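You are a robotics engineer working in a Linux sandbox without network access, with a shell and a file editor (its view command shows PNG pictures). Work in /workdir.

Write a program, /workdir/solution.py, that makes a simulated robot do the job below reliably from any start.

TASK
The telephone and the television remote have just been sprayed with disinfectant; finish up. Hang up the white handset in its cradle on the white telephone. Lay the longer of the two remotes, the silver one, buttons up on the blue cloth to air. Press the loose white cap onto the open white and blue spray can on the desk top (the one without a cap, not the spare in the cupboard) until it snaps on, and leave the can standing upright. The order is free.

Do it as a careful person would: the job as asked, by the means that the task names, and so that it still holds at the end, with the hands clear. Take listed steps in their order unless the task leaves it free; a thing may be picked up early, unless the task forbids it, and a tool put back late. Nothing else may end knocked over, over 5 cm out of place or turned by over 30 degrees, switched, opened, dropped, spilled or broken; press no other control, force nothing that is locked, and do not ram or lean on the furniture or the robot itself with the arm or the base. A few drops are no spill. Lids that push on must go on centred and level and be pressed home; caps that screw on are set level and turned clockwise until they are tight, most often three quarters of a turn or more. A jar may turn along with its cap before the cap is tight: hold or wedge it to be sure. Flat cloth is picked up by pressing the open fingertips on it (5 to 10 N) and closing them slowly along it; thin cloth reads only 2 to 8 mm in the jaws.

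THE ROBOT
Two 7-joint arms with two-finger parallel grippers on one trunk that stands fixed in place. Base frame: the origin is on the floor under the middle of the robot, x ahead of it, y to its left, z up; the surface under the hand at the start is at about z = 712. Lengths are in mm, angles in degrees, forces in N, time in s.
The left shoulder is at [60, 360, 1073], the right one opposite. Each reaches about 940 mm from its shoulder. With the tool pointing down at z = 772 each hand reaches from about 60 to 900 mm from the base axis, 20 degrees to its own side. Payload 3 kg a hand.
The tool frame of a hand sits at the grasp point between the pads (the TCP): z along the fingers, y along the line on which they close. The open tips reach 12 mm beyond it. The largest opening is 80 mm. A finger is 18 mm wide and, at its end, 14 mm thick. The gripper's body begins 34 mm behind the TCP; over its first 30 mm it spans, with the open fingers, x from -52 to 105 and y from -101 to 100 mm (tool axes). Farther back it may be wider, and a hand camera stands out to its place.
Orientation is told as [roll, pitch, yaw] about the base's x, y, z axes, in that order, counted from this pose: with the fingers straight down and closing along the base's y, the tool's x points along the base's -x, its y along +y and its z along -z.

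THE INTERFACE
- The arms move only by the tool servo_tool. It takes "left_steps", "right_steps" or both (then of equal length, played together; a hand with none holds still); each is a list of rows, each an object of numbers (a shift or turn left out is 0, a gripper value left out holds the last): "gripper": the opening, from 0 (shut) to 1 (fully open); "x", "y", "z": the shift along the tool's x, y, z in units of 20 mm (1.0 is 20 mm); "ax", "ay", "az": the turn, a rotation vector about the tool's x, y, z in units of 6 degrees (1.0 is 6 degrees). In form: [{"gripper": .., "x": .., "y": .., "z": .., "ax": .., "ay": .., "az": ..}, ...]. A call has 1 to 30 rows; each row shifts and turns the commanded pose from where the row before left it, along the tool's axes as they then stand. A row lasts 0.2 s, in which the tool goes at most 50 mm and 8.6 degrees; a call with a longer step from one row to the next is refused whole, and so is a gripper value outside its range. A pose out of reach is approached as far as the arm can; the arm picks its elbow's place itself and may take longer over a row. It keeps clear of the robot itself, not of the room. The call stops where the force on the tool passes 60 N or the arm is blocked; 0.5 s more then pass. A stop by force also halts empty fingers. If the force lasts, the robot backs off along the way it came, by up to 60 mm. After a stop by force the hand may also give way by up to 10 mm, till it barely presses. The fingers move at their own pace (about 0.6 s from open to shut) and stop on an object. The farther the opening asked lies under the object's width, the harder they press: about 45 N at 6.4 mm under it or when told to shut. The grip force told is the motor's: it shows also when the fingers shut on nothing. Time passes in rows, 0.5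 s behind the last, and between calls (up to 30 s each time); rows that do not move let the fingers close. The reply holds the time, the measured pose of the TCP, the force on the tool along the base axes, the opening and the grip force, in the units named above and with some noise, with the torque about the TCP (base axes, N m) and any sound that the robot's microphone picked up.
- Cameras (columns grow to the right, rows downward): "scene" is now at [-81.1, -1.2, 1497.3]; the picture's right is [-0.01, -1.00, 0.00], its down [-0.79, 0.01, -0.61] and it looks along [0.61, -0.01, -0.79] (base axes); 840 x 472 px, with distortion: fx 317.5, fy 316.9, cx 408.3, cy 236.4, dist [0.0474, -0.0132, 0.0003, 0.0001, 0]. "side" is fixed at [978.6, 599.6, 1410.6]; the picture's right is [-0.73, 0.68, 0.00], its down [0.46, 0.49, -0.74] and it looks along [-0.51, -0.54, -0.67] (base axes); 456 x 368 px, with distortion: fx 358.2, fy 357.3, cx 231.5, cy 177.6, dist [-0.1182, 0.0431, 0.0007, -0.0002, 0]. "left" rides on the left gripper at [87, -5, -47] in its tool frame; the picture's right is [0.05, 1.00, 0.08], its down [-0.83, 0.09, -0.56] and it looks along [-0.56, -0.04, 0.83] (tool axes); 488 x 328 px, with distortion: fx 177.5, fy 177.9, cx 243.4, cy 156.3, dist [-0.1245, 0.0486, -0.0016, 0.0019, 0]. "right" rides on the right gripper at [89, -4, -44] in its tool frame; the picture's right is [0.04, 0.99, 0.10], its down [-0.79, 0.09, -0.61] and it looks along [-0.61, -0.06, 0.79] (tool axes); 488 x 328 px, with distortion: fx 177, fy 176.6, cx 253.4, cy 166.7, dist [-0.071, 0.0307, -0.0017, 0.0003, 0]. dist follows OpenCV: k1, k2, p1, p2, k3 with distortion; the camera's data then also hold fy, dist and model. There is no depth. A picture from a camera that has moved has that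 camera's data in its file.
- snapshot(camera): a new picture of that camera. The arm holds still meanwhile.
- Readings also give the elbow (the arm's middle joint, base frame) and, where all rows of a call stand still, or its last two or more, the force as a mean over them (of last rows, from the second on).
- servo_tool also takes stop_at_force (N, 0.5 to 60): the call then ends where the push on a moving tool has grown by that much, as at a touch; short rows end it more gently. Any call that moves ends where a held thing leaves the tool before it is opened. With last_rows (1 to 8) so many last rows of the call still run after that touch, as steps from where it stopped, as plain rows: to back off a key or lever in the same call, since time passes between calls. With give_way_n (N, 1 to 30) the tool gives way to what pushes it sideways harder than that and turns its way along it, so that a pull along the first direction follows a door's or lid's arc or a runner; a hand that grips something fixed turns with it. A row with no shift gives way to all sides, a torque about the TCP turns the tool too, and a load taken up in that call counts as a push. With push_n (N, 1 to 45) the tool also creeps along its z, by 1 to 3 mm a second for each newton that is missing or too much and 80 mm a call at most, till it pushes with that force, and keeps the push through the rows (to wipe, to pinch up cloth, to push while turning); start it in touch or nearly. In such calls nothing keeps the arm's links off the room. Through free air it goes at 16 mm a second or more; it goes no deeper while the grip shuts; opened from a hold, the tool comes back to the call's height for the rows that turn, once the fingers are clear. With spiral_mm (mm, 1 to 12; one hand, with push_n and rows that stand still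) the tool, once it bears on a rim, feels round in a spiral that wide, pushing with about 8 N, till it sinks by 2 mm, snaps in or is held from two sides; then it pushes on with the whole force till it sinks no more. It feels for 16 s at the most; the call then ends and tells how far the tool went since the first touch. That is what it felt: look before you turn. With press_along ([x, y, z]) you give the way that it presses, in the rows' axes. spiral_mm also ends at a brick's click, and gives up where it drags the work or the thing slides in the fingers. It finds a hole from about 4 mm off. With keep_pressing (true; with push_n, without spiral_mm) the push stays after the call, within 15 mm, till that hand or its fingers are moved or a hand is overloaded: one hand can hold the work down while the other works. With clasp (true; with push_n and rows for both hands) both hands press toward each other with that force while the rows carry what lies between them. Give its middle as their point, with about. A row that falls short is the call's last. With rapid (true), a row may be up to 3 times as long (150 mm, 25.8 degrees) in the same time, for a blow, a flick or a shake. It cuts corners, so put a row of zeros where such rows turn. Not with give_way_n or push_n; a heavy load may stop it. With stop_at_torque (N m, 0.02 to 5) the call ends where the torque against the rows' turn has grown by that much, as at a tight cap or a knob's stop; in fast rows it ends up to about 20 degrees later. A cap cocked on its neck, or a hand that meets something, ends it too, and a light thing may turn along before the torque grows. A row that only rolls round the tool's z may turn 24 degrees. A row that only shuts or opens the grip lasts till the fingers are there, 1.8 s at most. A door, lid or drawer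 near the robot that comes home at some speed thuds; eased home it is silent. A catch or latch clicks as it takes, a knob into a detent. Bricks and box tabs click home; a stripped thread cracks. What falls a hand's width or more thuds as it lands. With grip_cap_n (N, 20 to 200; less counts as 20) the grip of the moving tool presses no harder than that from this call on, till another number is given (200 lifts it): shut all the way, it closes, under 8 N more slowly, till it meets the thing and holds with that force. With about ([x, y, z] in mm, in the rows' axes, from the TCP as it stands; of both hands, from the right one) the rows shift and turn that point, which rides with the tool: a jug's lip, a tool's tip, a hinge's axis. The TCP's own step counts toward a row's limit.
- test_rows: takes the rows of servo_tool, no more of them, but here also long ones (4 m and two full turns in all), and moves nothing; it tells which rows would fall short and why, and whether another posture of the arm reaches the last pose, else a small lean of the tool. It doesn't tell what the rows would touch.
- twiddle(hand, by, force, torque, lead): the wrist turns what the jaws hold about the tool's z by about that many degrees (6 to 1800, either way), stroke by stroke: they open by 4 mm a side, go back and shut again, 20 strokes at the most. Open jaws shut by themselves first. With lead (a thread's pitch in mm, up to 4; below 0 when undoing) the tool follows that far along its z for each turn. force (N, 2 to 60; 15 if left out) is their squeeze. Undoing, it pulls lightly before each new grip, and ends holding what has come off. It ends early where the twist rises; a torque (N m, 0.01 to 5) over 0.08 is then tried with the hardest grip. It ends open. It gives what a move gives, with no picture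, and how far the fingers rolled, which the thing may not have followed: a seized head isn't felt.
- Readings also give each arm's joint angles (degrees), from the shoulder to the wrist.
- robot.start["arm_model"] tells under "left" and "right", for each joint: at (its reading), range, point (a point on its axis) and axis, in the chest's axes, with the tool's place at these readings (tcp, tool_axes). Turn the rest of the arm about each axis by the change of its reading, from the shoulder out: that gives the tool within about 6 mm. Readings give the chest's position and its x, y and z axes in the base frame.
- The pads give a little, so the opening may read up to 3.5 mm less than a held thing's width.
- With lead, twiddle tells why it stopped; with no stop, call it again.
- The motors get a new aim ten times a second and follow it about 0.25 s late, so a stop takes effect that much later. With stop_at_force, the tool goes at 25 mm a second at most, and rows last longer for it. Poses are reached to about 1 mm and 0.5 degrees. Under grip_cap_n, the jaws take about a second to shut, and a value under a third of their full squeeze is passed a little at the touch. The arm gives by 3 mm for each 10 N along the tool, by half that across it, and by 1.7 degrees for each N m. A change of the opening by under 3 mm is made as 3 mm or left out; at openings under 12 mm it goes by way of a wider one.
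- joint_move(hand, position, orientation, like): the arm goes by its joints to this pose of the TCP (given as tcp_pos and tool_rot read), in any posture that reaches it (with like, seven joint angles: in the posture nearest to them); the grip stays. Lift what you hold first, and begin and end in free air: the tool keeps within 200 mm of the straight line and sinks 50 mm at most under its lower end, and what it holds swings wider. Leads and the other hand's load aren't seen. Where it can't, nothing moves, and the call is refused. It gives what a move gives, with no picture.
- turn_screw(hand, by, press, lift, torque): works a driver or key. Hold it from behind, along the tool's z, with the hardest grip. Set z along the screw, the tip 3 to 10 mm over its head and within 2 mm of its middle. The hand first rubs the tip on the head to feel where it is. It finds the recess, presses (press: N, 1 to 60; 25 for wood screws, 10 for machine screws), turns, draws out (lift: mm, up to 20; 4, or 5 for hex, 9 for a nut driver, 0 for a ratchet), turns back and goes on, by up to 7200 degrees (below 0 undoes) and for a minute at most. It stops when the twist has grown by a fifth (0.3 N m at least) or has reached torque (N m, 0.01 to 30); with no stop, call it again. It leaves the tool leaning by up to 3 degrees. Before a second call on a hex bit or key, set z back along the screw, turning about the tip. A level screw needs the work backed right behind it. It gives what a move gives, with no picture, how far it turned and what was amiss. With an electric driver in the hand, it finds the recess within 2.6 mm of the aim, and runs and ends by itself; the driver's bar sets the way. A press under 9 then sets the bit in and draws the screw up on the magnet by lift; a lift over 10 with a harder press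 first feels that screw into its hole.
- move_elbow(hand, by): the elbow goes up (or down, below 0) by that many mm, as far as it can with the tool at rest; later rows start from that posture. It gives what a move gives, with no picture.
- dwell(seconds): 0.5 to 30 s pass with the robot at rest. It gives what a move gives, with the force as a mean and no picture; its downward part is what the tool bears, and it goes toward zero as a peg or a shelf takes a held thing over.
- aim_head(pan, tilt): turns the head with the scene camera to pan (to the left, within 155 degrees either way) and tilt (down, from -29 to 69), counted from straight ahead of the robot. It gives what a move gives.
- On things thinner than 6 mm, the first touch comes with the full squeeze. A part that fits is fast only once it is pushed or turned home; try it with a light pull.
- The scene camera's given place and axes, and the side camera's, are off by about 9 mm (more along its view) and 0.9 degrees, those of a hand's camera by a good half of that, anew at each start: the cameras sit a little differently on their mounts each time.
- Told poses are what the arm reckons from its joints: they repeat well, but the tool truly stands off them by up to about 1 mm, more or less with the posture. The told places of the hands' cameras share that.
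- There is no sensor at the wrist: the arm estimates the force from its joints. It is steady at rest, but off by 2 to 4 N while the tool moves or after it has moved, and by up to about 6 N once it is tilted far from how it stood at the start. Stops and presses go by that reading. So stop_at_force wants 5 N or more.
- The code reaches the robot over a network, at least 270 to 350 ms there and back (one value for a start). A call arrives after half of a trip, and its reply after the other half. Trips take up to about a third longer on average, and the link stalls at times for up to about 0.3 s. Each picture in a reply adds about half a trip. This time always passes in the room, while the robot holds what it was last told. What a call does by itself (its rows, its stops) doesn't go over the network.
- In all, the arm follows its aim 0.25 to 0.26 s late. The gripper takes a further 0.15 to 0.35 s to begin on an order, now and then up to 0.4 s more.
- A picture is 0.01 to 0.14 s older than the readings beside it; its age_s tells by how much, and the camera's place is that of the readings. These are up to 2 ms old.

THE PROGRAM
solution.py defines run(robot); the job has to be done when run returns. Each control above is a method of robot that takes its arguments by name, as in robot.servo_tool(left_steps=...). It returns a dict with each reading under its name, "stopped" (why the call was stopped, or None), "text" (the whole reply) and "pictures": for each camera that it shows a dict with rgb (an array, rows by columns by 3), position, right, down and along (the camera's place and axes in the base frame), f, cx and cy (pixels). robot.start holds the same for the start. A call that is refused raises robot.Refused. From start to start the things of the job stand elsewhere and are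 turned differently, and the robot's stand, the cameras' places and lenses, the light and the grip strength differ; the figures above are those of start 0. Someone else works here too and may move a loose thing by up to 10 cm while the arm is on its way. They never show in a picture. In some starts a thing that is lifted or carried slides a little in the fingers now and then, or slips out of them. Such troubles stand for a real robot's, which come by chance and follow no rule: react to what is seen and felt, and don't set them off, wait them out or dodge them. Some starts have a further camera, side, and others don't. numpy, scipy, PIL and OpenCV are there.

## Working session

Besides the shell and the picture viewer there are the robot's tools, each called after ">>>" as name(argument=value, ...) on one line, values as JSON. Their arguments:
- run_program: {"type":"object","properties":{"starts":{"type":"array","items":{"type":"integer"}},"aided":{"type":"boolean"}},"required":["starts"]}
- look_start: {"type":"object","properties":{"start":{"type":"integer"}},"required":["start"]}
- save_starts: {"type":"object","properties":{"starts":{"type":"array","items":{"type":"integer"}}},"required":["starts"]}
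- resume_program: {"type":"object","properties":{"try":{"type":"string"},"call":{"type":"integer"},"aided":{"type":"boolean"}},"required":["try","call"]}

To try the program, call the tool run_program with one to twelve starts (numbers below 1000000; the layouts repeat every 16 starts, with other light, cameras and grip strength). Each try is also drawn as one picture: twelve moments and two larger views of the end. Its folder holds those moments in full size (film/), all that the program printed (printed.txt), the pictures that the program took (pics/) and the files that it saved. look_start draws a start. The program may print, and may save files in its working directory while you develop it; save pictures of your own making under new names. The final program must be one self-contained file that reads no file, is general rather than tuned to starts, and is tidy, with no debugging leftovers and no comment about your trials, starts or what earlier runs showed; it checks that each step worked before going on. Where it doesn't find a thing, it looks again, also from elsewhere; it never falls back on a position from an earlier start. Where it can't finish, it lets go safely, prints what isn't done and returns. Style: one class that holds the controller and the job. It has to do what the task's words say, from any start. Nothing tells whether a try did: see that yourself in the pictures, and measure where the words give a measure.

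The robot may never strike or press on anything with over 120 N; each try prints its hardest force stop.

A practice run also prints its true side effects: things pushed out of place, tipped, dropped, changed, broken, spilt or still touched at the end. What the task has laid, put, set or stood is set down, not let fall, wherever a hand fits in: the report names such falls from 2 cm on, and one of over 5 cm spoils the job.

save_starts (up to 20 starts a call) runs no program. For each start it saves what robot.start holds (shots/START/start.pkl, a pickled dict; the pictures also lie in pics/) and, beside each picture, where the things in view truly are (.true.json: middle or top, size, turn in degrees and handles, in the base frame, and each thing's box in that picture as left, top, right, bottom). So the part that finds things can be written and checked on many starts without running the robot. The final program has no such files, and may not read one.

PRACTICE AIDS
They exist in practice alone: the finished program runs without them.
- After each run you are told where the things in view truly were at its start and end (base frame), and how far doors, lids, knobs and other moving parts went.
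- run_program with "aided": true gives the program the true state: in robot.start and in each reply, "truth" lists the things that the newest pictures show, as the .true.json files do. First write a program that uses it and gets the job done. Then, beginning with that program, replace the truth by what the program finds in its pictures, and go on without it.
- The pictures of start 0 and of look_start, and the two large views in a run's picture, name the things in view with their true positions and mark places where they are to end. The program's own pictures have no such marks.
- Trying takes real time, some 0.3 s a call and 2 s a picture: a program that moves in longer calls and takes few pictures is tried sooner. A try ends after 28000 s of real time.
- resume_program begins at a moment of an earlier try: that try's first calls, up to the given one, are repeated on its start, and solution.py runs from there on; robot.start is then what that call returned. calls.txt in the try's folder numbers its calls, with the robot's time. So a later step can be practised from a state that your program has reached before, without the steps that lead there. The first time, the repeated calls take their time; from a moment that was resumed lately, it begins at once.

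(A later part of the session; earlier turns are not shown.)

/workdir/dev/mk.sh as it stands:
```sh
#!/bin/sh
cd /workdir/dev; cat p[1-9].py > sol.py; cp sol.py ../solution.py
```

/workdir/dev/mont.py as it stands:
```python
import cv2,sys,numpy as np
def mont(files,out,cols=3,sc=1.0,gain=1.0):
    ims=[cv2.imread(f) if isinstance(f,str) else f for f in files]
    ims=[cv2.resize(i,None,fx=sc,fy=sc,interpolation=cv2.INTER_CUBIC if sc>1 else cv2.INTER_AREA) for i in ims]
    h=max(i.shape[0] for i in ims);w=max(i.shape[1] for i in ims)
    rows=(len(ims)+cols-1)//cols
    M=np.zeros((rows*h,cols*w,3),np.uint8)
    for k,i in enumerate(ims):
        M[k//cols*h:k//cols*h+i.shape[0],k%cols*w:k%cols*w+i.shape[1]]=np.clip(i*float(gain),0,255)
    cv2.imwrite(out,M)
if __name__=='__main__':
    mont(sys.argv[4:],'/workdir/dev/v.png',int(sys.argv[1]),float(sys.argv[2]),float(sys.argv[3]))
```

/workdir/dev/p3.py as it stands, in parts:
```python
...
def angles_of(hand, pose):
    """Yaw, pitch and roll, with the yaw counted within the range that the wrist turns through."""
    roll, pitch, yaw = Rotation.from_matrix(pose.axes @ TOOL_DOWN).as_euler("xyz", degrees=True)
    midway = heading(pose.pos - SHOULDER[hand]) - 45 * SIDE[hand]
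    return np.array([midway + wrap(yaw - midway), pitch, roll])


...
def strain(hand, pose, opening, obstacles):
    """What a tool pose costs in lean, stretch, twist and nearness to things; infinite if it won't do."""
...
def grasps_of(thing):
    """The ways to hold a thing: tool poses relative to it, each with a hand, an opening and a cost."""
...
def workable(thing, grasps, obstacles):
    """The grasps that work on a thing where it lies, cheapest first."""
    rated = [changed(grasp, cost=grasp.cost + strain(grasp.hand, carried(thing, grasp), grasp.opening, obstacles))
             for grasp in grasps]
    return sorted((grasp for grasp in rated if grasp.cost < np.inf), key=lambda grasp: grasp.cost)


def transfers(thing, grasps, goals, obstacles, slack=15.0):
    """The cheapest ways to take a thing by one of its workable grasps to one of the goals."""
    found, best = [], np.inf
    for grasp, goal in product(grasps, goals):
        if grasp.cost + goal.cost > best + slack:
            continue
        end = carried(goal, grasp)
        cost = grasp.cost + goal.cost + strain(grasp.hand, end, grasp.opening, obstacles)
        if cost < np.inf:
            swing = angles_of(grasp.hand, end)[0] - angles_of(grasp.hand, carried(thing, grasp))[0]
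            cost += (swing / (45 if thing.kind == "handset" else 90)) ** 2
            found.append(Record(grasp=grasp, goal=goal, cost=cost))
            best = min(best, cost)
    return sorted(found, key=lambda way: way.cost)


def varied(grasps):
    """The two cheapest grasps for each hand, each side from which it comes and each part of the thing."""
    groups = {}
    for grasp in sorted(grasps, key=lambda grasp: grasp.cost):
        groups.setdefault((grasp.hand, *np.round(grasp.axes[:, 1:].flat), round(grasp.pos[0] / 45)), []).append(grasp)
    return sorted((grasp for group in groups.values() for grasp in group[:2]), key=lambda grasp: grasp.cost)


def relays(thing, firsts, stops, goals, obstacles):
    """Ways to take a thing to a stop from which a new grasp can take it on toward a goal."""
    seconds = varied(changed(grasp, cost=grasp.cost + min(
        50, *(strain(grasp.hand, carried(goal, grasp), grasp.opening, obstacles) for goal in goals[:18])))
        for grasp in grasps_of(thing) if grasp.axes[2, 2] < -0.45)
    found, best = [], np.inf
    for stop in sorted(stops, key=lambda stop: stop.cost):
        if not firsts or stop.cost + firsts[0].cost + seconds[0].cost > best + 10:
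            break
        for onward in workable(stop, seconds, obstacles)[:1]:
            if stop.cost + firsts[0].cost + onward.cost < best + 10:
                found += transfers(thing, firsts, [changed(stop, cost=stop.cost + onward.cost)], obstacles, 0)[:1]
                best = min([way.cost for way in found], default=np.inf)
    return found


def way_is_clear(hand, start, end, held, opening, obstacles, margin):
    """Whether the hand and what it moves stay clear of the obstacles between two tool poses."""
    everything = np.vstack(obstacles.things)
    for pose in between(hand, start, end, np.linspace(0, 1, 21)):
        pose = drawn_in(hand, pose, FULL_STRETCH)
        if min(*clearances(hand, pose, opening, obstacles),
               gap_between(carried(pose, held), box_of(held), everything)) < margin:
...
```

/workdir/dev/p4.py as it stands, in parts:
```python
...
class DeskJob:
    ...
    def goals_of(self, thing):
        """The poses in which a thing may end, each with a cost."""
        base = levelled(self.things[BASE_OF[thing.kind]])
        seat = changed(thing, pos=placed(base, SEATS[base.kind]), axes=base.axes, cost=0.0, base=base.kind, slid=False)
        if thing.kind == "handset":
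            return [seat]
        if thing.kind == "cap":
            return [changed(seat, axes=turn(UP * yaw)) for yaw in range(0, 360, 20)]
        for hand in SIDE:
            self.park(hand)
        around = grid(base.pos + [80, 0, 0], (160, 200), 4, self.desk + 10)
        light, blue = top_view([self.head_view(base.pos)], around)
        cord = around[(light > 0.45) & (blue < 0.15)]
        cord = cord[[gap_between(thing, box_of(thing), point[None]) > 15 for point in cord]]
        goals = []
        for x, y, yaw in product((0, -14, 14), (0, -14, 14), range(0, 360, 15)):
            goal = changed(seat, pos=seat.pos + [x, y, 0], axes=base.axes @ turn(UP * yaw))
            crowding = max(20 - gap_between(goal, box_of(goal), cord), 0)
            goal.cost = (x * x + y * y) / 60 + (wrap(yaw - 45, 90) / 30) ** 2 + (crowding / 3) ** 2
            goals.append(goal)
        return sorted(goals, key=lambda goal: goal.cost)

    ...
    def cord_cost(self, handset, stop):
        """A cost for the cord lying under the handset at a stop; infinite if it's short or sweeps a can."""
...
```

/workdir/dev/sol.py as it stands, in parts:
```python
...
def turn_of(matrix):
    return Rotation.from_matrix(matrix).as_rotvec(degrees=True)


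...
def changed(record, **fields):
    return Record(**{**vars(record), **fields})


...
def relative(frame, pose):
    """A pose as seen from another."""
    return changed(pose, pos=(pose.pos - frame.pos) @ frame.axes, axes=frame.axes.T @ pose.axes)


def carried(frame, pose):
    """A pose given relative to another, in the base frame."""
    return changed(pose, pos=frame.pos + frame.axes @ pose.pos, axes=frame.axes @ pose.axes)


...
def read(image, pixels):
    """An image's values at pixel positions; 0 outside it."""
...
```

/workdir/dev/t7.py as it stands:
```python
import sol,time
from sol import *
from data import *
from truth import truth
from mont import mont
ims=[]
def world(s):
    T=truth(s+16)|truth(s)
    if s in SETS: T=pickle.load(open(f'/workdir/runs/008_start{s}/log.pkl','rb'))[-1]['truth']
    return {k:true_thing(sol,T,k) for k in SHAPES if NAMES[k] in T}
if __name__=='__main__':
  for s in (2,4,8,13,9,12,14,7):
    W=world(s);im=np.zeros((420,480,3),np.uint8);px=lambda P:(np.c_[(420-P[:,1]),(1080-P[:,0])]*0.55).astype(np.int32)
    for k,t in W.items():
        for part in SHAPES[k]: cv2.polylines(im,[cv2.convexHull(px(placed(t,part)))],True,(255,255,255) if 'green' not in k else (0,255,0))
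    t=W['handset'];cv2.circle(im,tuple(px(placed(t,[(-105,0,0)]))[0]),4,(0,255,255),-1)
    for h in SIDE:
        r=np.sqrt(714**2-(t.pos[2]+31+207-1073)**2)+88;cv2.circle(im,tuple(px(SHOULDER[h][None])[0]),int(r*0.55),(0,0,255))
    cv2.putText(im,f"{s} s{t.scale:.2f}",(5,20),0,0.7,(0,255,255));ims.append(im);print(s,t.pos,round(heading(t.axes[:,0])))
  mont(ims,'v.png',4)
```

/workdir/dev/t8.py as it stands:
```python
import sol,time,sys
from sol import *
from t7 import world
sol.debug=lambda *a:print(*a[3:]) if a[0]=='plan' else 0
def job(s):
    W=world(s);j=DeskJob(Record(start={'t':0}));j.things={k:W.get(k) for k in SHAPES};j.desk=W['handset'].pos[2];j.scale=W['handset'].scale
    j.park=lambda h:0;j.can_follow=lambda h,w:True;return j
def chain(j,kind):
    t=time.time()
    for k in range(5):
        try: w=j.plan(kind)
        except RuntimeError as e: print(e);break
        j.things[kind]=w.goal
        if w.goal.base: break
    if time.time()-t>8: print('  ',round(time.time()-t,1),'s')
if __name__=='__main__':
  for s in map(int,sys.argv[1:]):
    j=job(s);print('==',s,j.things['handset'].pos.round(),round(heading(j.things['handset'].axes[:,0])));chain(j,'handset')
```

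```bash
cd /workdir/dev && python - <<'E'
s=open('p3.py').read()
old=s[s.index("def transfers("):s.index("def varied(")]
new='''def swing_cost(grasp, start, end):
    """A cost for the turn of the wrist between two poses of a thing; the handset winds up its cord."""
    first, last = (angles_of(grasp.hand, carried(pose, grasp))[0] for pose in (start, end))
    return ((last - first) / (45 if start.kind == "handset" else 90)) ** 2


def transfers(thing, grasps, goals, obstacles, slack=15.0):
    """The cheapest ways to take a thing by one of its workable grasps to one of the goals."""
    found, best = [], np.inf
    for grasp, goal in product(grasps, goals):
        if grasp.cost + goal.cost > best + slack:
            continue
        cost = grasp.cost + goal.cost + strain(grasp.hand, carried(goal, grasp), grasp.opening, obstacles)
        if cost < np.inf:
            found.append(Record(grasp=grasp, goal=goal, cost=cost + swing_cost(grasp, thing, goal)))
            best = min(best, found[-1].cost)
    return sorted(found, key=lambda way: way.cost)


'''
s=s.replace(old,new)
old=s[s.index("        for onward in workable(stop, seconds"):s.index("    return found\n\n\ndef way_is_clear")]
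new='''        cost = stop.cost + min((grasp.cost + (swing_cost(grasp, stop, goals[0]) if len(goals) == 1 else 0)
                                for grasp in workable(stop, seconds, obstacles)), default=np.inf)
        if cost + firsts[0].cost < best + 10:
            found += transfers(thing, firsts, [changed(stop, cost=cost)], obstacles, 0)[:1]
            best = min([way.cost for way in found], default=np.inf)
'''
s=s.replace(old,new)
open('p3.py','w').write(s)
s=open('p4.py').read()
s=s.replace('''            if thing.kind == "handset":
                stop.cost += self.cord_cost(thing, stop) + (np.linalg.norm(turn_of(relative(goal, stop).axes)) / 45) ** 2
''','''            if thing.kind == "handset":
                askew = np.linalg.norm(turn_of(relative(goal, stop).axes))
                stop.cost += self.cord_cost(thing, stop) + (askew / 60) ** 2
''')
open('p4.py','w').write(s)
E
sh mk.sh; (python t8.py 0 1 2 3 4 5 6 7 > /tmp/a.txt 2>&1 &  python t8.py 8 9 10 11 12 13 14 15 > /tmp/b.txt 2>&1; wait); cat /tmp/a.txt /tmp/b.txt
```

```text
== 0 [573.  96. 712.] 35
left  cost 5 at [ 0.  0. 31.] 38 [-145.    0.    0.] [-181.    0.    0.] to [665. 323. 744.] -1 0 phone 504 526
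== 1 [638. 122. 688.] -136
left  cost 13 at [ 0.  0. 30.] 37 [-136.    0.    0.] [4. 0. 0.] to [647. 380. 719.] 4 0 phone 557 513
== 2 [930. 153. 775.] 75
left slid cost 75 at [ 0.  0. 59.] None [-195.   48.   -0.] [-175.   48.    0.] to [810. 273. 775.] 95 0 None 702 568
left  cost 6 at [ 0.  0. 34.] 42 [-85.   0.   0.] [-179.    0.    0.] to [692. 112. 810.] 1 0 phone 670 591
== 3 [ 768. -162.  713.] -14
right slid cost 36 at [ 0.  0. 31.] 38 [-14.   0.   0.] [6. 0. 0.] to [618.  78. 713.] 6 0 None 659 633
left  cost 3 at [ 0.  0. 31.] 38 [6. 0. 0.] [1. 0. 0.] to [668. 325. 745.] 1 0 phone 551 529
   10.0 s
== 4 [ 878. -159.  792.] -61
right slid cost 65 at [-28.   0.  60.] None [209.  20.   0.] [209.  20.   0.] to [698. -39. 792.] -61 0 None 686 563
left  cost 5 at [ 0.  0. 34.] 42 [-61.   0.   0.] [5. 0. 0.] to [798. 206. 827.] 5 0 phone 666 666
== 5 [493.  82. 699.] 100
left  cost 15 at [15.  0. 31.] 38 [-80.   0.   0.] [-175.    0.    0.] to [618. 307. 731.] 5 0 phone 438 498
== 6 [816.  65. 781.] -29
left  cost 13 at [-3.  0. 39.] 42 [-209.   32.    0.] [-182.   32.    0.] to [906. 279. 816.] -2 0 phone 637 668
== 7 [744. -83. 782.] 55
right slid cost 30 at [ 0.  0. 34.] 42 [55.  0.  0.] [15.  0.  0.] to [684. -53. 782.] 15 0 None 652 609
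left  cost 1 at [ 0.  0. 34.] 42 [15.  0.  0.] [2. 0. 0.] to [768. 200. 817.] 2 0 phone 662 638
== 8 [ 840. -148.  802.] -104
right slid cost 144 at [28.  0. 61.] None [166.   0.   0.] [186.   0.   0.] to [ 810. -238.  802.] -84 0 None 706 670
right slid cost 104 at [20.  0. 40.] 43 [-84.  32.   0.] [-84.  32.   0.] to [ 810. -238.  802.] -84 0 None 677 677
right slid cost 104 at [20.  0. 40.] 43 [-84.  32.   0.] [-84.  32.   0.] to [ 810. -238.  802.] -84 0 None 677 677
right slid cost 104 at [20.  0. 40.] 43 [-84.  32.   0.] [-84.  32.   0.] to [ 810. -238.  802.] -84 0 None 677 677
right slid cost 104 at [20.  0. 40.] 43 [-84.  32.   0.] [-84.  32.   0.] to [ 810. -238.  802.] -84 0 None 677 677
   15.6 s
== 9 [809. -54. 770.] -136
right slid cost 65 at [30.  0. 34.] 42 [44.  0.  0.] [144.   0.   0.] to [749. -54. 770.] -36 0 None 696 684
left  cost 18 at [-16.   0.  34.] 41 [-216.   10.   -0.] [-183.   10.    0.] to [868. 236. 805.] -3 0 phone 670 680
   9.4 s
== 10 [660. 147. 726.] 29
left  cost 3 at [ 0.  0. 32.] 39 [29.  0.  0.] [2. 0. 0.] to [667. 356. 759.] 2 0 phone 560 524
== 11 [755. -56. 718.] -164
left  cost 47 at [15.  0. 32.] 39 [-164.   10.    0.] [-6. 10.  0.] to [759. 191. 751.] -6 0 phone 700 687
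== 12 [842.  88. 776.] -142
left  cost 124 at [42.  0. 34.] 46 [-142.   10.    0.] [-2. 10.  0.] to [662. 358. 776.] -2 0 None 704 595
left  cost 18 at [-31.   0.  34.] 43 [-182.   32.    0.] [-185.   32.    0.] to [944. 336. 811.] -5 0 phone 409 676
== 13 [814. -15. 796.] 10
left  cost 28 at [-17.   0.  34.] 42 [-170.   25.    0.] [-177.   25.    0.] to [789. 170. 831.] 3 0 phone 683 577
== 14 [774.  60. 796.] 90
left slid cost 64 at [31.  0. 35.] 44 [90. 25.  0.] [110.  25.  -0.] to [684. 450. 796.] 110 0 None 652 532
left  cost 14 at [-17.   0.  35.] 42 [-70.  18.   0.] [-179.   18.    0.] to [906. 370. 832.] 1 0 phone 565 683
== 15 [590. -98. 689.] 90
left  cost 28 at [-28.   0.  31.] 39 [-90.  18.   0.] [-182.   18.    0.] to [687. 234. 721.] -2 0 phone 692 490
```

```bash
cd /workdir/dev && python - <<'E'
import cv2,glob
from mont import mont
ims=[]
for s in (8,12,14,9):
    f=glob.glob(f'/workdir/shots/{s}/pics/*scene.png')[0]; i=cv2.imread(f)[40:300,200:640].copy(); cv2.putText(i,str(s),(5,20),0,0.7,(0,255,255)); ims.append(i)
mont(ims,'v.png',2,1.5,1.3)
E
```

```text
(no output)
```

View /workdir/dev/v.png

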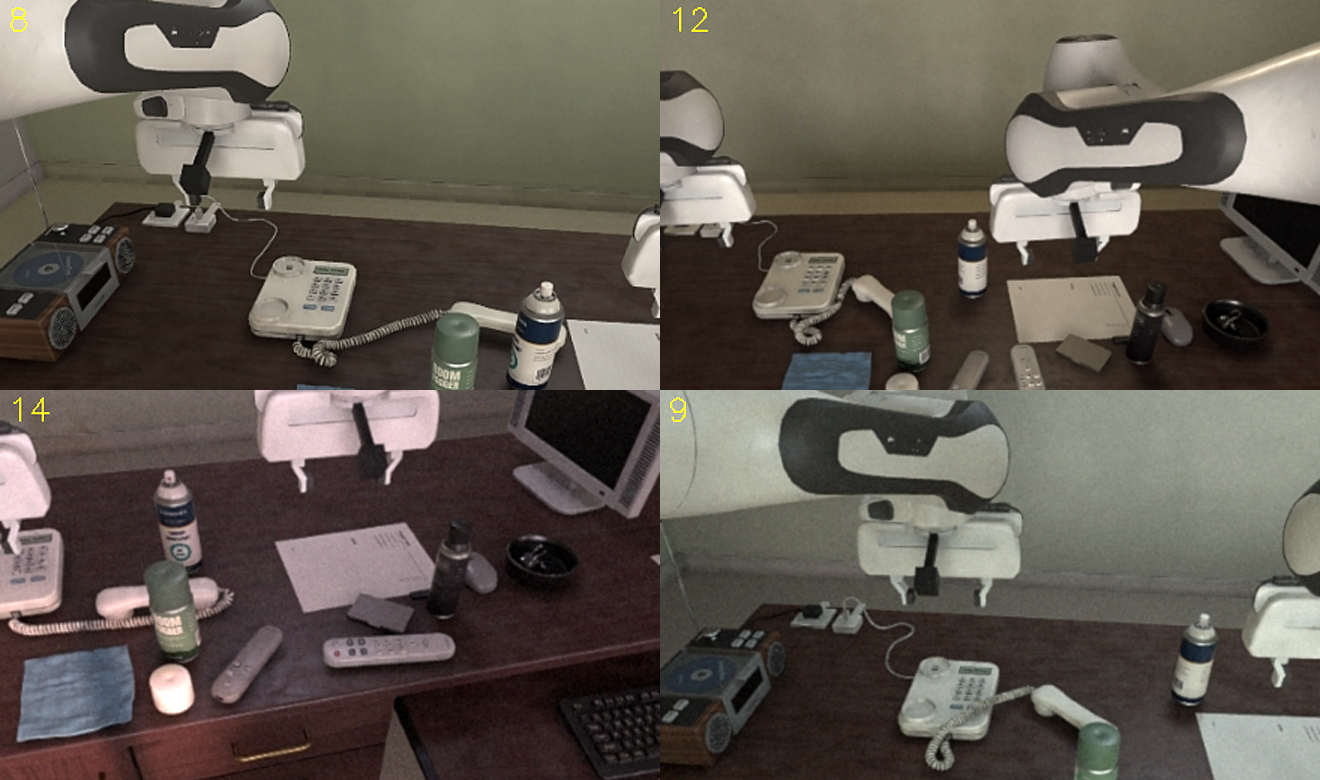

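```bash
cd /workdir/dev && python - <<'E'
s=open('p3.py').read()
old=s[s.index("def relays("):s.index("def way_is_clear")]
new='''def relays(thing, firsts, stops, goals, obstacles):
    """Ways to take a thing to a stop from which a new grasp has it easier to take it on toward a goal."""
    seconds = varied(changed(grasp, cost=grasp.cost + min(
        70, *(strain(grasp.hand, carried(goal, grasp), grasp.opening, obstacles) for goal in goals[:18])))
        for grasp in grasps_of(thing) if grasp.axes[2, 2] < -0.45)

    def prospect(pose):
        return min((grasp.cost + (swing_cost(grasp, pose, goals[0]) if len(goals) == 1 else 0)
                    for grasp in workable(pose, seconds, obstacles)), default=np.inf)

    found, best, present = [], np.inf, prospect(thing)
    for stop in sorted(stops, key=lambda stop: stop.cost):
        if not firsts or stop.cost + firsts[0].cost + seconds[0].cost > best + 10:
            break
        onward = prospect(stop)
        if onward < present - 10 and stop.cost + firsts[0].cost + onward < best + 10:
            found += transfers(thing, firsts, [changed(stop, cost=stop.cost + onward)], obstacles, 0)[:1]
            best = min([way.cost for way in found], default=np.inf)
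    return found


'''
s=s.replace(old,new)
open('p3.py','w').write(s)
E
sh mk.sh; (python t8.py 2 3 4 7 11 > /tmp/a.txt 2>&1 &  python t8.py 8 9 12 14 > /tmp/b.txt 2>&1; wait); cat /tmp/a.txt /tmp/b.txt
```

```text
== 2 [930. 153. 775.] 75
left slid cost 75 at [ 0.  0. 59.] None [-195.   48.   -0.] [-175.   48.    0.] to [810. 273. 775.] 95 0 None 702 568
left  cost 6 at [ 0.  0. 34.] 42 [-85.   0.   0.] [-179.    0.    0.] to [692. 112. 810.] 1 0 phone 670 591
== 3 [ 768. -162.  713.] -14
right slid cost 36 at [ 0.  0. 31.] 38 [-14.   0.   0.] [6. 0. 0.] to [618.  78. 713.] 6 0 None 659 633
left  cost 3 at [ 0.  0. 31.] 38 [6. 0. 0.] [1. 0. 0.] to [668. 325. 745.] 1 0 phone 551 529
   11.3 s
== 4 [ 878. -159.  792.] -61
right slid cost 65 at [-28.   0.  60.] None [209.  20.   0.] [209.  20.   0.] to [698. -39. 792.] -61 0 None 686 563
left  cost 5 at [ 0.  0. 34.] 42 [-61.   0.   0.] [5. 0. 0.] to [798. 206. 827.] 5 0 phone 666 666
== 7 [744. -83. 782.] 55
right slid cost 30 at [ 0.  0. 34.] 42 [55.  0.  0.] [15.  0.  0.] to [684. -53. 782.] 15 0 None 652 609
left  cost 1 at [ 0.  0. 34.] 42 [15.  0.  0.] [2. 0. 0.] to [768. 200. 817.] 2 0 phone 662 638
== 11 [755. -56. 718.] -164
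left  cost 47 at [15.  0. 32.] 39 [-164.   10.    0.] [-6. 10.  0.] to [759. 191. 751.] -6 0 phone 700 687
== 8 [ 840. -148.  802.] -104
right slid cost 179 at [28.  0. 61.] None [166.   0.   0.] [206.   0.   0.] to [780. -58. 802.] -64 0 None 706 694
left slid cost 90 at [-28.   0.  61.] None [-154.    5.    0.] [-94.   5.   0.] to [780.  92. 802.] -4 0 None 711 659
left  cost 7 at [-17.   0.  35.] 43 [-184.   18.    0.] [-181.   18.    0.] to [898. 290. 838.] -1 0 phone 610 677
   9.1 s
== 9 [809. -54. 770.] -136
right slid cost 65 at [30.  0. 34.] 42 [44.  0.  0.] [144.   0.   0.] to [749. -54. 770.] -36 0 None 696 684
left  cost 18 at [-16.   0.  34.] 41 [-216.   10.   -0.] [-183.   10.    0.] to [868. 236. 805.] -3 0 phone 670 680
   9.5 s
== 12 [842.  88. 776.] -142
left  cost 124 at [42.  0. 34.] 46 [-142.   10.    0.] [-2. 10.  0.] to [662. 358. 776.] -2 0 None 704 595
left  cost 18 at [-31.   0.  34.] 43 [-182.   32.    0.] [-185.   32.    0.] to [944. 336. 811.] -5 0 phone 409 676
== 14 [774.  60. 796.] 90
left slid cost 64 at [31.  0. 35.] 44 [90. 25.  0.] [110.  25.  -0.] to [684. 450. 796.] 110 0 None 652 532
left  cost 14 at [-17.   0.  35.] 42 [-70.  18.   0.] [-179.   18.    0.] to [906. 370. 832.] 1 0 phone 565 683
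```

>>> run_program(starts=[7,8,9,12,14], aided=true)

```text
start 7: the program ran to its end; ended at 515 s after 258 calls; force stops 0; side effects: none; picture: runs/015_start7/film.png
truly, at the start (base frame, mm): telephone handset middle [743.0, -84.0, 805.0], turned -35.0 degrees; telephone cradle top [768.0, 200.0, 817.0], turned -88.0 degrees; television remote middle [442.0, -341.0, 794.0], turned -156.0 degrees; blue screen cloth middle [462.0, 22.0, 786.0], its own corners [[542.0, 108.0, 786.0], [381.0, 101.0, 785.0], [388.0, -57.0, 785.0], [546.0, -51.0, 785.0]], 100% lying open; disinfectant spray can middle [796.0, -264.0, 869.0], turned -69.0 degrees; disinfectant spray button middle [796.0, -264.0, 967.0], slid to -0.0 (shut 0.0, open 3.0); green fogger cap middle [548.0, -131.0, 920.0], turned 171.0 degrees; telephone redial key middle [717.0, 129.0, 819.0], slid to -0.0 (shut 0.0, open 2.0); telephone flash key middle [719.0, 96.0, 819.0], slid to -0.0 (shut 0.0, open 2.0); black cleaner cap middle [544.0, -613.0, 954.0], turned 177.0 degrees; telephone star key middle [746.0, 135.0, 819.0], slid to -0.0 (shut 0.0, open 2.0); telephone number zero key middle [747.0, 113.0, 819.0], slid to -0.0 (shut 0.0, open 2.0); telephone hash key middle [748.0, 92.0, 819.0], slid to -0.0 (shut 0.0, open 2.0); television remote last channel button middle [499.0, -316.0, 807.0], slid to -0.0 (shut 0.0, open 1.0); telephone number seven key middle [767.0, 135.0, 819.0], slid to -0.0 (shut 0.0, open 2.0); coiled handset cord middle [618.0, -23.0, 791.0]
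truly, at the end (base frame, mm): telephone handset middle [766.0, 199.0, 840.0], turned -89.0 degrees; telephone cradle top [768.0, 200.0, 817.0], turned -88.0 degrees; television remote middle [464.0, 20.0, 799.0], turned -132.0 degrees; blue screen cloth middle [453.0, 29.0, 785.0], its own corners [[517.0, 127.0, 785.0], [362.0, 95.0, 785.0], [389.0, -59.0, 785.0], [546.0, -31.0, 785.0]], 100% lying open; disinfectant spray can middle [797.0, -264.0, 869.0], turned -69.0 degrees; black cleaner cap middle [544.0, -613.0, 954.0], turned 177.0 degrees; stereo power button middle [555.0, 597.0, 875.0], slid to -0.0 (shut 0.0, open 2.0); stereo tuning knob middle [569.0, 657.0, 886.0], turned to 0.0 degrees (shut 0.0, open 270.0); black screen cleaner can middle [544.0, -613.0, 862.0], turned 177.0 degrees; stereo source button middle [588.0, 598.0, 875.0], slid to -0.0 (shut 0.0, open 2.0); card case lid middle [544.0, -495.0, 793.0], turned to -0.0 degrees (shut 0.0, open 115.0); metal card case middle [544.0, -496.0, 787.0], turned -126.0 degrees; black memory stick middle [585.0, -594.0, 787.0], turned -176.0 degrees
truly, parts that move: disinfectant spray button slides from 0 (shut) to 3 (open) mm: -0 at the start, -0 to -0 on the way, -0 at the end; telephone redial key slides from 0 (shut) to 2 (open) mm: -0 at the start, -0 to -0 on the way, -0 at the end; telephone flash key slides from 0 (shut) to 2 (open) mm: -0 at the start, -0 to -0 on the way, -0 at the end; telephone star key slides from 0 (shut) to 2 (open) mm: -0 at the start, -0 to -0 on the way, -0 at the end; telephone number zero key slides from 0 (shut) to 2 (open) mm: -0 at the start, -0 to -0 on the way, -0 at the end; telephone hash key slides from 0 (shut) to 2 (open) mm: -0 at the start, -0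 to -0 on the way, -0 at the end; television remote last channel button slides from 0 (shut) to 1 (open) mm: -0 at the start, -0 to -0 on the way, -0 at the end; telephone number seven key slides from 0 (shut) to 2 (open) mm: -0 at the start, -0 to -0 on the way, -0 at the end
All done.

start 8: the program ran to its end; ended at 691 s after 335 calls; force stops 0; side effects: none; picture: runs/015_start8/film.png
truly, at the start (base frame, mm): telephone handset middle [840.0, -147.0, 826.0], turned 166.0 degrees; telephone cradle top [898.0, 290.0, 838.0], turned -91.0 degrees; television remote middle [548.0, -255.0, 814.0], turned -159.0 degrees; blue screen cloth middle [573.0, 124.0, 806.0], its own corners [[659.0, 207.0, 806.0], [494.0, 209.0, 805.0], [492.0, 45.0, 805.0], [655.0, 43.0, 805.0]], 100% lying open; disinfectant spray can middle [725.0, -180.0, 892.0], turned -172.0 degrees; disinfectant spray button middle [725.0, -180.0, 993.0], slid to -0.0 (shut 0.0, open 3.0); black cleaner cap middle [623.0, -535.0, 980.0], turned 174.0 degrees; television remote volume down button middle [508.0, -282.0, 828.0], slid to -0.0 (shut 0.0, open 2.0); television remote volume up button middle [489.0, -289.0, 828.0], slid to -0.0 (shut 0.0, open 2.0); television remote number one button middle [534.0, -276.0, 828.0], slid to -0.0 (shut 0.0, open 2.0); television remote power button middle [465.0, -299.0, 828.0], slid to -0.0 (shut 0.0, open 2.0); television remote number two button middle [528.0, -262.0, 828.0], slid to -0.0 (shut 0.0, open 2.0); television remote channel down button middle [500.0, -260.0, 828.0], slid to -0.0 (shut 0.0, open 2.0); television remote channel up button middle [481.0, -267.0, 828.0], slid to -0.0 (shut 0.0, open 2.0); television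 remote number four button middle [553.0, -269.0, 828.0], slid to -0.0 (shut 0.0, open 2.0); television remote number three button middle [523.0, -248.0, 828.0], slid to -0.0 (shut 0.0, open 2.0)
truly, at the end (base frame, mm): telephone handset middle [840.0, -147.0, 826.0], turned 166.0 degrees; telephone cradle top [898.0, 290.0, 838.0], turned -91.0 degrees; television remote middle [573.0, 122.0, 820.0], turned -135.0 degrees; blue screen cloth middle [573.0, 124.0, 805.0], its own corners [[659.0, 208.0, 805.0], [494.0, 210.0, 805.0], [491.0, 45.0, 805.0], [656.0, 44.0, 805.0]], 100% lying open; disinfectant spray can middle [725.0, -179.0, 892.0], turned -172.0 degrees; black cleaner cap middle [623.0, -535.0, 980.0], turned 174.0 degrees; black screen cleaner can middle [623.0, -535.0, 884.0], turned 174.0 degrees; keyboard tick key middle [363.0, -709.0, 730.0], slid to -0.0 (shut 0.0, open 4.0); keyboard tab key middle [342.0, -713.0, 729.0], slid to -0.0 (shut 0.0, open 4.0); keyboard esc key middle [390.0, -710.0, 732.0], slid to -0.0 (shut 0.0, open 4.0); keyboard caps key middle [322.0, -714.0, 727.0], slid to -0.0 (shut 0.0, open 4.0); keyboard one key middle [362.0, -729.0, 730.0], slid to -0.0 (shut 0.0, open 4.0); keyboard shift key middle [301.0, -718.0, 726.0], slid to -0.0 (shut 0.0, open 4.0); keyboard control key middle [281.0, -706.0, 724.0], slid to -0.0 (shut 0.0, open 4.0); keyboard q key middle [341.0, -738.0, 729.0], slid to -0.0 (shut 0.0, open 4.0); keyboard a key middle [320.0, -742.0, 727.0], slid to -0.0 (shut 0.0, open 4.0)
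truly, parts that move: disinfectant spray button slides from 0 (shut) to 3 (open) mm: -0 at the start, -0 to -0 on the way, -0 at the end; television remote volume down button slides from 0 (shut) to 2 (open) mm: -0 at the start, -0 to -0 on the way, -0 at the end; television remote volume up button slides from 0 (shut) to 2 (open) mm: -0 at the start, -0 to -0 on the way, -0 at the end; television remote number one button slides from 0 (shut) to 2 (open) mm: -0 at the start, -0 to -0 on the way, -0 at the end; television remote power button slides from 0 (shut) to 2 (open) mm: -0 at the start, -0 to -0 on the way, -0 at the end; television remote number two button slides from 0 (shut) to 2 (open) mm: -0 at the start, -0 to -0 on the way, -0 at the end; television remote channel down button slides from 0 (shut) to 2 (open) mm: -0 at the start, -0 to -0 on the way, -0 at the end; television remote channel up button slides from 0 (shut) to 2 (open) mm: -0 at the start, -0 to -0 on the way, -0 at the end
Trouble: neither hand has a free way to move the handset
Trouble: neither hand has a free way to move the handset
Trouble: neither hand has a free way to move the handset
Trouble: the right hand did not get where it was sent
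Trouble: neither hand has a free way to move the handset
Trouble: neither hand has a free way to move the handset
Trouble: neither hand has a free way to move the handset
Not done: hanging up the handset

start 9: the program ran to its end; ended at 1140 s after 564 calls; force stops 0; side effects: none; picture: runs/015_start9/film.png
truly, at the start (base frame, mm): telephone handset middle [810.0, -53.0, 792.0], turned 134.0 degrees; telephone cradle top [868.0, 236.0, 805.0], turned -93.0 degrees; television remote middle [511.0, -287.0, 781.0], turned -1.0 degrees; blue screen cloth middle [553.0, 87.0, 773.0], its own corners [[638.0, 164.0, 773.0], [480.0, 171.0, 773.0], [473.0, 15.0, 773.0], [630.0, 8.0, 772.0]], 100% lying open; disinfectant spray can middle [920.0, -298.0, 856.0], turned 90.0 degrees; black cleaner cap middle [582.0, -544.0, 940.0], turned 172.0 degrees; green fogger cap middle [604.0, -83.0, 906.0], turned 166.0 degrees; television remote number nine button middle [491.0, -301.0, 794.0], slid to -0.0 (shut 0.0, open 1.0); television remote number six button middle [511.0, -301.0, 794.0], slid to -0.0 (shut 0.0, open 1.0); television remote number eight button middle [492.0, -287.0, 794.0], slid to -0.0 (shut 0.0, open 1.0); television remote number five button middle [511.0, -287.0, 794.0], slid to -0.0 (shut 0.0, open 1.0); television remote number three button middle [530.0, -301.0, 794.0], slid to -0.0 (shut 0.0, open 1.0); television remote number zero button middle [472.0, -286.0, 794.0], slid to -0.0 (shut 0.0, open 1.0); television remote number two button middle [531.0, -287.0, 794.0], slid to -0.0 (shut 0.0, open 1.0); television remote number seven button middle [492.0, -272.0, 794.0], slid to -0.0 (shut 0.0, open 1.0); television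 remote number four button middle [511.0, -273.0, 794.0], slid to -0.0 (shut 0.0, open 1.0)
truly, at the end (base frame, mm): telephone handset middle [868.0, 235.0, 827.0], turned -93.0 degrees; telephone cradle top [868.0, 236.0, 805.0], turned -93.0 degrees; television remote middle [557.0, 88.0, 787.0], turned 45.0 degrees; blue screen cloth middle [553.0, 87.0, 773.0], its own corners [[638.0, 164.0, 772.0], [480.0, 171.0, 773.0], [473.0, 15.0, 772.0], [630.0, 8.0, 772.0]], 100% lying open; disinfectant spray can middle [919.0, -295.0, 856.0], turned 90.0 degrees; black cleaner cap middle [582.0, -544.0, 940.0], turned 172.0 degrees; black screen cleaner can middle [582.0, -544.0, 848.0], turned 172.0 degrees
truly, parts that move: television remote number nine button slides from 0 (shut) to 1 (open) mm: -0 at the start, -0 to -0 on the way, -0 at the end; television remote number six button slides from 0 (shut) to 1 (open) mm: -0 at the start, -0 to -0 on the way, -0 at the end; television remote number eight button slides from 0 (shut) to 1 (open) mm: -0 at the start, -0 to -0 on the way, -0 at the end; television remote number five button slides from 0 (shut) to 1 (open) mm: -0 at the start, -0 to -0 on the way, -0 at the end; television remote number three button slides from 0 (shut) to 1 (open) mm: -0 at the start, -0 to -0 on the way, -0 at the end; television remote number zero button slides from 0 (shut) to 1 (open) mm: -0 at the start, -0 to -0 on the way, -0 at the end; television remote number two button slides from 0 (shut) to 1 (open) mm: -0 at the start, -0 to -0 on the way, -0 at the end; television remote number seven button slides from 0 (shut) to 1 (open) mm: -0 at the start, -0 to -0 on the way, -0 at the end
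Trouble: the cap does not come down on the can
Trouble while withdrawing: the cap does not come down on the desk
Trouble: the can is no longer where it was
Trouble while withdrawing: the cap does not come down on the desk
Trouble: the can is no longer where it was
All done.

start 12: the program ran to its end; ended at 552 s after 277 calls; force stops 0; side effects: none; picture: runs/015_start12/film.png
truly, at the start (base frame, mm): telephone handset middle [843.0, 89.0, 799.0], turned 128.0 degrees; telephone cradle top [944.0, 336.0, 812.0], turned -95.0 degrees; television remote middle [555.0, -198.0, 788.0], turned 180.0 degrees; blue screen cloth middle [619.0, 196.0, 780.0], its own corners [[708.0, 271.0, 780.0], [548.0, 284.0, 779.0], [536.0, 125.0, 779.0], [694.0, 113.0, 779.0]], 100% lying open; disinfectant spray can middle [892.0, -122.0, 864.0], turned 79.0 degrees; black cleaner cap middle [626.0, -445.0, 949.0], turned 170.0 degrees; television remote volume down button middle [510.0, -209.0, 801.0], slid to -0.0 (shut 0.0, open 1.0); television remote volume up button middle [490.0, -209.0, 801.0], slid to -0.0 (shut 0.0, open 1.0); television remote channel down button middle [510.0, -186.0, 801.0], slid to -0.0 (shut 0.0, open 1.0); television remote channel up button middle [491.0, -186.0, 801.0], slid to -0.0 (shut 0.0, open 1.0); television remote number one button middle [535.0, -212.0, 801.0], slid to -0.0 (shut 0.0, open 1.0); television remote number two button middle [535.0, -198.0, 801.0], slid to -0.0 (shut 0.0, open 1.0); television remote number three button middle [536.0, -183.0, 801.0], slid to -0.0 (shut 0.0, open 1.0); television remote power button middle [465.0, -210.0, 801.0], slid to -0.0 (shut 0.0, open 1.0); television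 remote mute button middle [466.0, -185.0, 801.0], slid to -0.0 (shut 0.0, open 1.0); television remote number four button middle [555.0, -212.0, 801.0], slid to -0.0 (shut 0.0, open 1.0)
truly, at the end (base frame, mm): telephone handset middle [941.0, 335.0, 835.0], turned -94.0 degrees; telephone cradle top [944.0, 336.0, 812.0], turned -95.0 degrees; television remote middle [620.0, 196.0, 794.0], turned 131.0 degrees; blue screen cloth middle [619.0, 197.0, 780.0], its own corners [[703.0, 276.0, 780.0], [546.0, 283.0, 779.0], [536.0, 125.0, 780.0], [697.0, 117.0, 779.0]], 100% lying open; disinfectant spray can middle [890.0, -121.0, 864.0], turned 79.0 degrees; black cleaner cap middle [626.0, -445.0, 949.0], turned 170.0 degrees; keyboard tick key middle [363.0, -597.0, 707.0], slid to -0.0 (shut 0.0, open 4.0); keyboard one key middle [361.0, -617.0, 707.0], slid to -0.0 (shut 0.0, open 4.0); keyboard tab key middle [343.0, -599.0, 705.0], slid to -0.0 (shut 0.0, open 4.0); keyboard esc key middle [389.0, -600.0, 708.0], slid to -0.0 (shut 0.0, open 4.0); keyboard q key middle [340.0, -624.0, 705.0], slid to -0.0 (shut 0.0, open 4.0); keyboard two key middle [358.0, -636.0, 707.0], slid to -0.0 (shut 0.0, open 4.0); keyboard caps key middle [323.0, -599.0, 704.0], slid to -0.0 (shut 0.0, open 4.0); keyboard f one key middle [384.0, -640.0, 708.0], slid to -0.0 (shut 0.0, open 4.0); keyboard w key middle [337.0, -644.0, 705.0], slid to -0.0 (shut 0.0, open 4.0); keyboard a key middle [319.0, -626.0, 704.0], slid to -0.0 (shut 0.0, open 4.0)
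truly, parts that move: television remote volume down button slides from 0 (shut) to 1 (open) mm: -0 at the start, -0 to -0 on the way, -0 at the end; television remote volume up button slides from 0 (shut) to 1 (open) mm: -0 at the start, -0 to -0 on the way, -0 at the end; television remote channel down button slides from 0 (shut) to 1 (open) mm: -0 at the start, -0 to -0 on the way, -0 at the end; television remote channel up button slides from 0 (shut) to 1 (open) mm: -0 at the start, -0 to -0 on the way, -0 at the end; television remote number one button slides from 0 (shut) to 1 (open) mm: -0 at the start, -0 to -0 on the way, -0 at the end; television remote number two button slides from 0 (shut) to 1 (open) mm: -0 at the start, -0 to -0 on the way, -0 at the end; television remote number three button slides from 0 (shut) to 1 (open) mm: -0 at the start, -0 to -0 on the way, -0 at the end; television remote power button slides from 0 (shut) to 1 (open) mm: -0 at the start, -0 to -0 on the way, -0 at the end
All done.

start 14: the program ran to its end; ended at 643 s after 318 calls; force stops 0; side effects: none; picture: runs/015_start14/film.png
truly, at the start (base frame, mm): telephone handset middle [774.0, 58.0, 819.0], turned 0.0 degrees; telephone cradle top [906.0, 370.0, 832.0], turned -89.0 degrees; television remote middle [579.0, -312.0, 808.0], turned 83.0 degrees; blue screen cloth middle [597.0, 194.0, 800.0], its own corners [[677.0, 280.0, 800.0], [516.0, 274.0, 799.0], [521.0, 114.0, 799.0], [681.0, 120.0, 799.0]], 100% lying open; disinfectant spray can middle [900.0, 7.0, 884.0], turned -96.0 degrees; green fogger cap middle [664.0, 31.0, 935.0], turned -112.0 degrees; black cleaner cap middle [674.0, -446.0, 970.0], turned 176.0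 degrees; television remote power button middle [577.0, -220.0, 821.0], slid to -0.0 (shut 0.0, open 1.0); television remote volume up button middle [575.0, -246.0, 821.0], slid to -0.0 (shut 0.0, open 1.0); television remote volume down button middle [572.0, -265.0, 821.0], slid to -0.0 (shut 0.0, open 1.0); television remote channel up button middle [598.0, -248.0, 821.0], slid to -0.0 (shut 0.0, open 1.0); television remote channel down button middle [595.0, -268.0, 821.0], slid to -0.0 (shut 0.0, open 1.0); television remote number four button middle [564.0, -310.0, 821.0], slid to -0.0 (shut 0.0, open 1.0); white spray cap middle [555.0, 50.0, 820.0], turned 174.0 degrees; television remote number seven button middle [562.0, -330.0, 821.0], slid to -0.0 (shut 0.0, open 1.0); stereo remote back button middle [575.0, -71.0, 818.0], slid to -0.0 (shut 0.0, open 1.0)
truly, at the end (base frame, mm): telephone handset middle [916.0, 381.0, 855.0], turned -97.0 degrees; telephone cradle top [917.0, 382.0, 832.0], turned -99.0 degrees; television remote middle [582.0, 213.0, 815.0], turned 156.0 degrees; blue screen cloth middle [579.0, 217.0, 800.0], its own corners [[628.0, 327.0, 800.0], [478.0, 268.0, 793.0], [532.0, 115.0, 799.0], [650.0, 198.0, 798.0]], 100% lying open; disinfectant spray can middle [897.0, 9.0, 884.0], turned -96.0 degrees; black cleaner cap middle [674.0, -446.0, 970.0], turned 176.0 degrees; keyboard control key middle [348.0, -628.0, 721.0], slid to -0.0 (shut 0.0, open 4.0); keyboard shift key middle [368.0, -638.0, 722.0], slid to -0.0 (shut 0.0, open 4.0); keyboard caps key middle [388.0, -633.0, 723.0], slid to -0.0 (shut 0.0, open 4.0); keyboard fn key middle [348.0, -652.0, 721.0], slid to -0.0 (shut 0.0, open 4.0); keyboard tab key middle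 [408.0, -631.0, 725.0], slid to -0.0 (shut 0.0, open 4.0); keyboard a key middle [388.0, -661.0, 723.0], slid to -0.0 (shut 0.0, open 4.0); keyboard z key middle [368.0, -670.0, 722.0], slid to -0.0 (shut 0.0, open 4.0); keyboard q key middle [408.0, -656.0, 725.0], slid to -0.0 (shut 0.0, open 4.0); keyboard tick key middle [428.0, -627.0, 726.0], slid to -0.0 (shut 0.0, open 4.0); keyboard alt key middle [348.0, -677.0, 721.0], slid to -0.0 (shut 0.0, open 4.0)
truly, parts that move: television remote power button slides from 0 (shut) to 1 (open) mm: -0 at the start, -0 to -0 on the way, -0 at the end; television remote volume up button slides from 0 (shut) to 1 (open) mm: -0 at the start, -0 to -0 on the way, -0 at the end; television remote volume down button slides from 0 (shut) to 1 (open) mm: -0 at the start, -0 to -0 on the way, -0 at the end; television remote channel up button slides from 0 (shut) to 1 (open) mm: -0 at the start, -0 to -0 on the way, -0 at the end; television remote channel down button slides from 0 (shut) to 1 (open) mm: -0 at the start, -0 to -0 on the way, -0 at the end; television remote number four button slides from 0 (shut) to 1 (open) mm: -0 at the start, -0 to -0 on the way, -0 at the end; television remote number seven button slides from 0 (shut) to 1 (open) mm: -0 at the start, -0 to -0 on the way, -0 at the end; stereo remote back button slides from 0 (shut) to 1 (open) mm: -0 at the start, -0 to -0 on the way, -0 at the end
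Trouble: the right hand met something on its way
All done.
```

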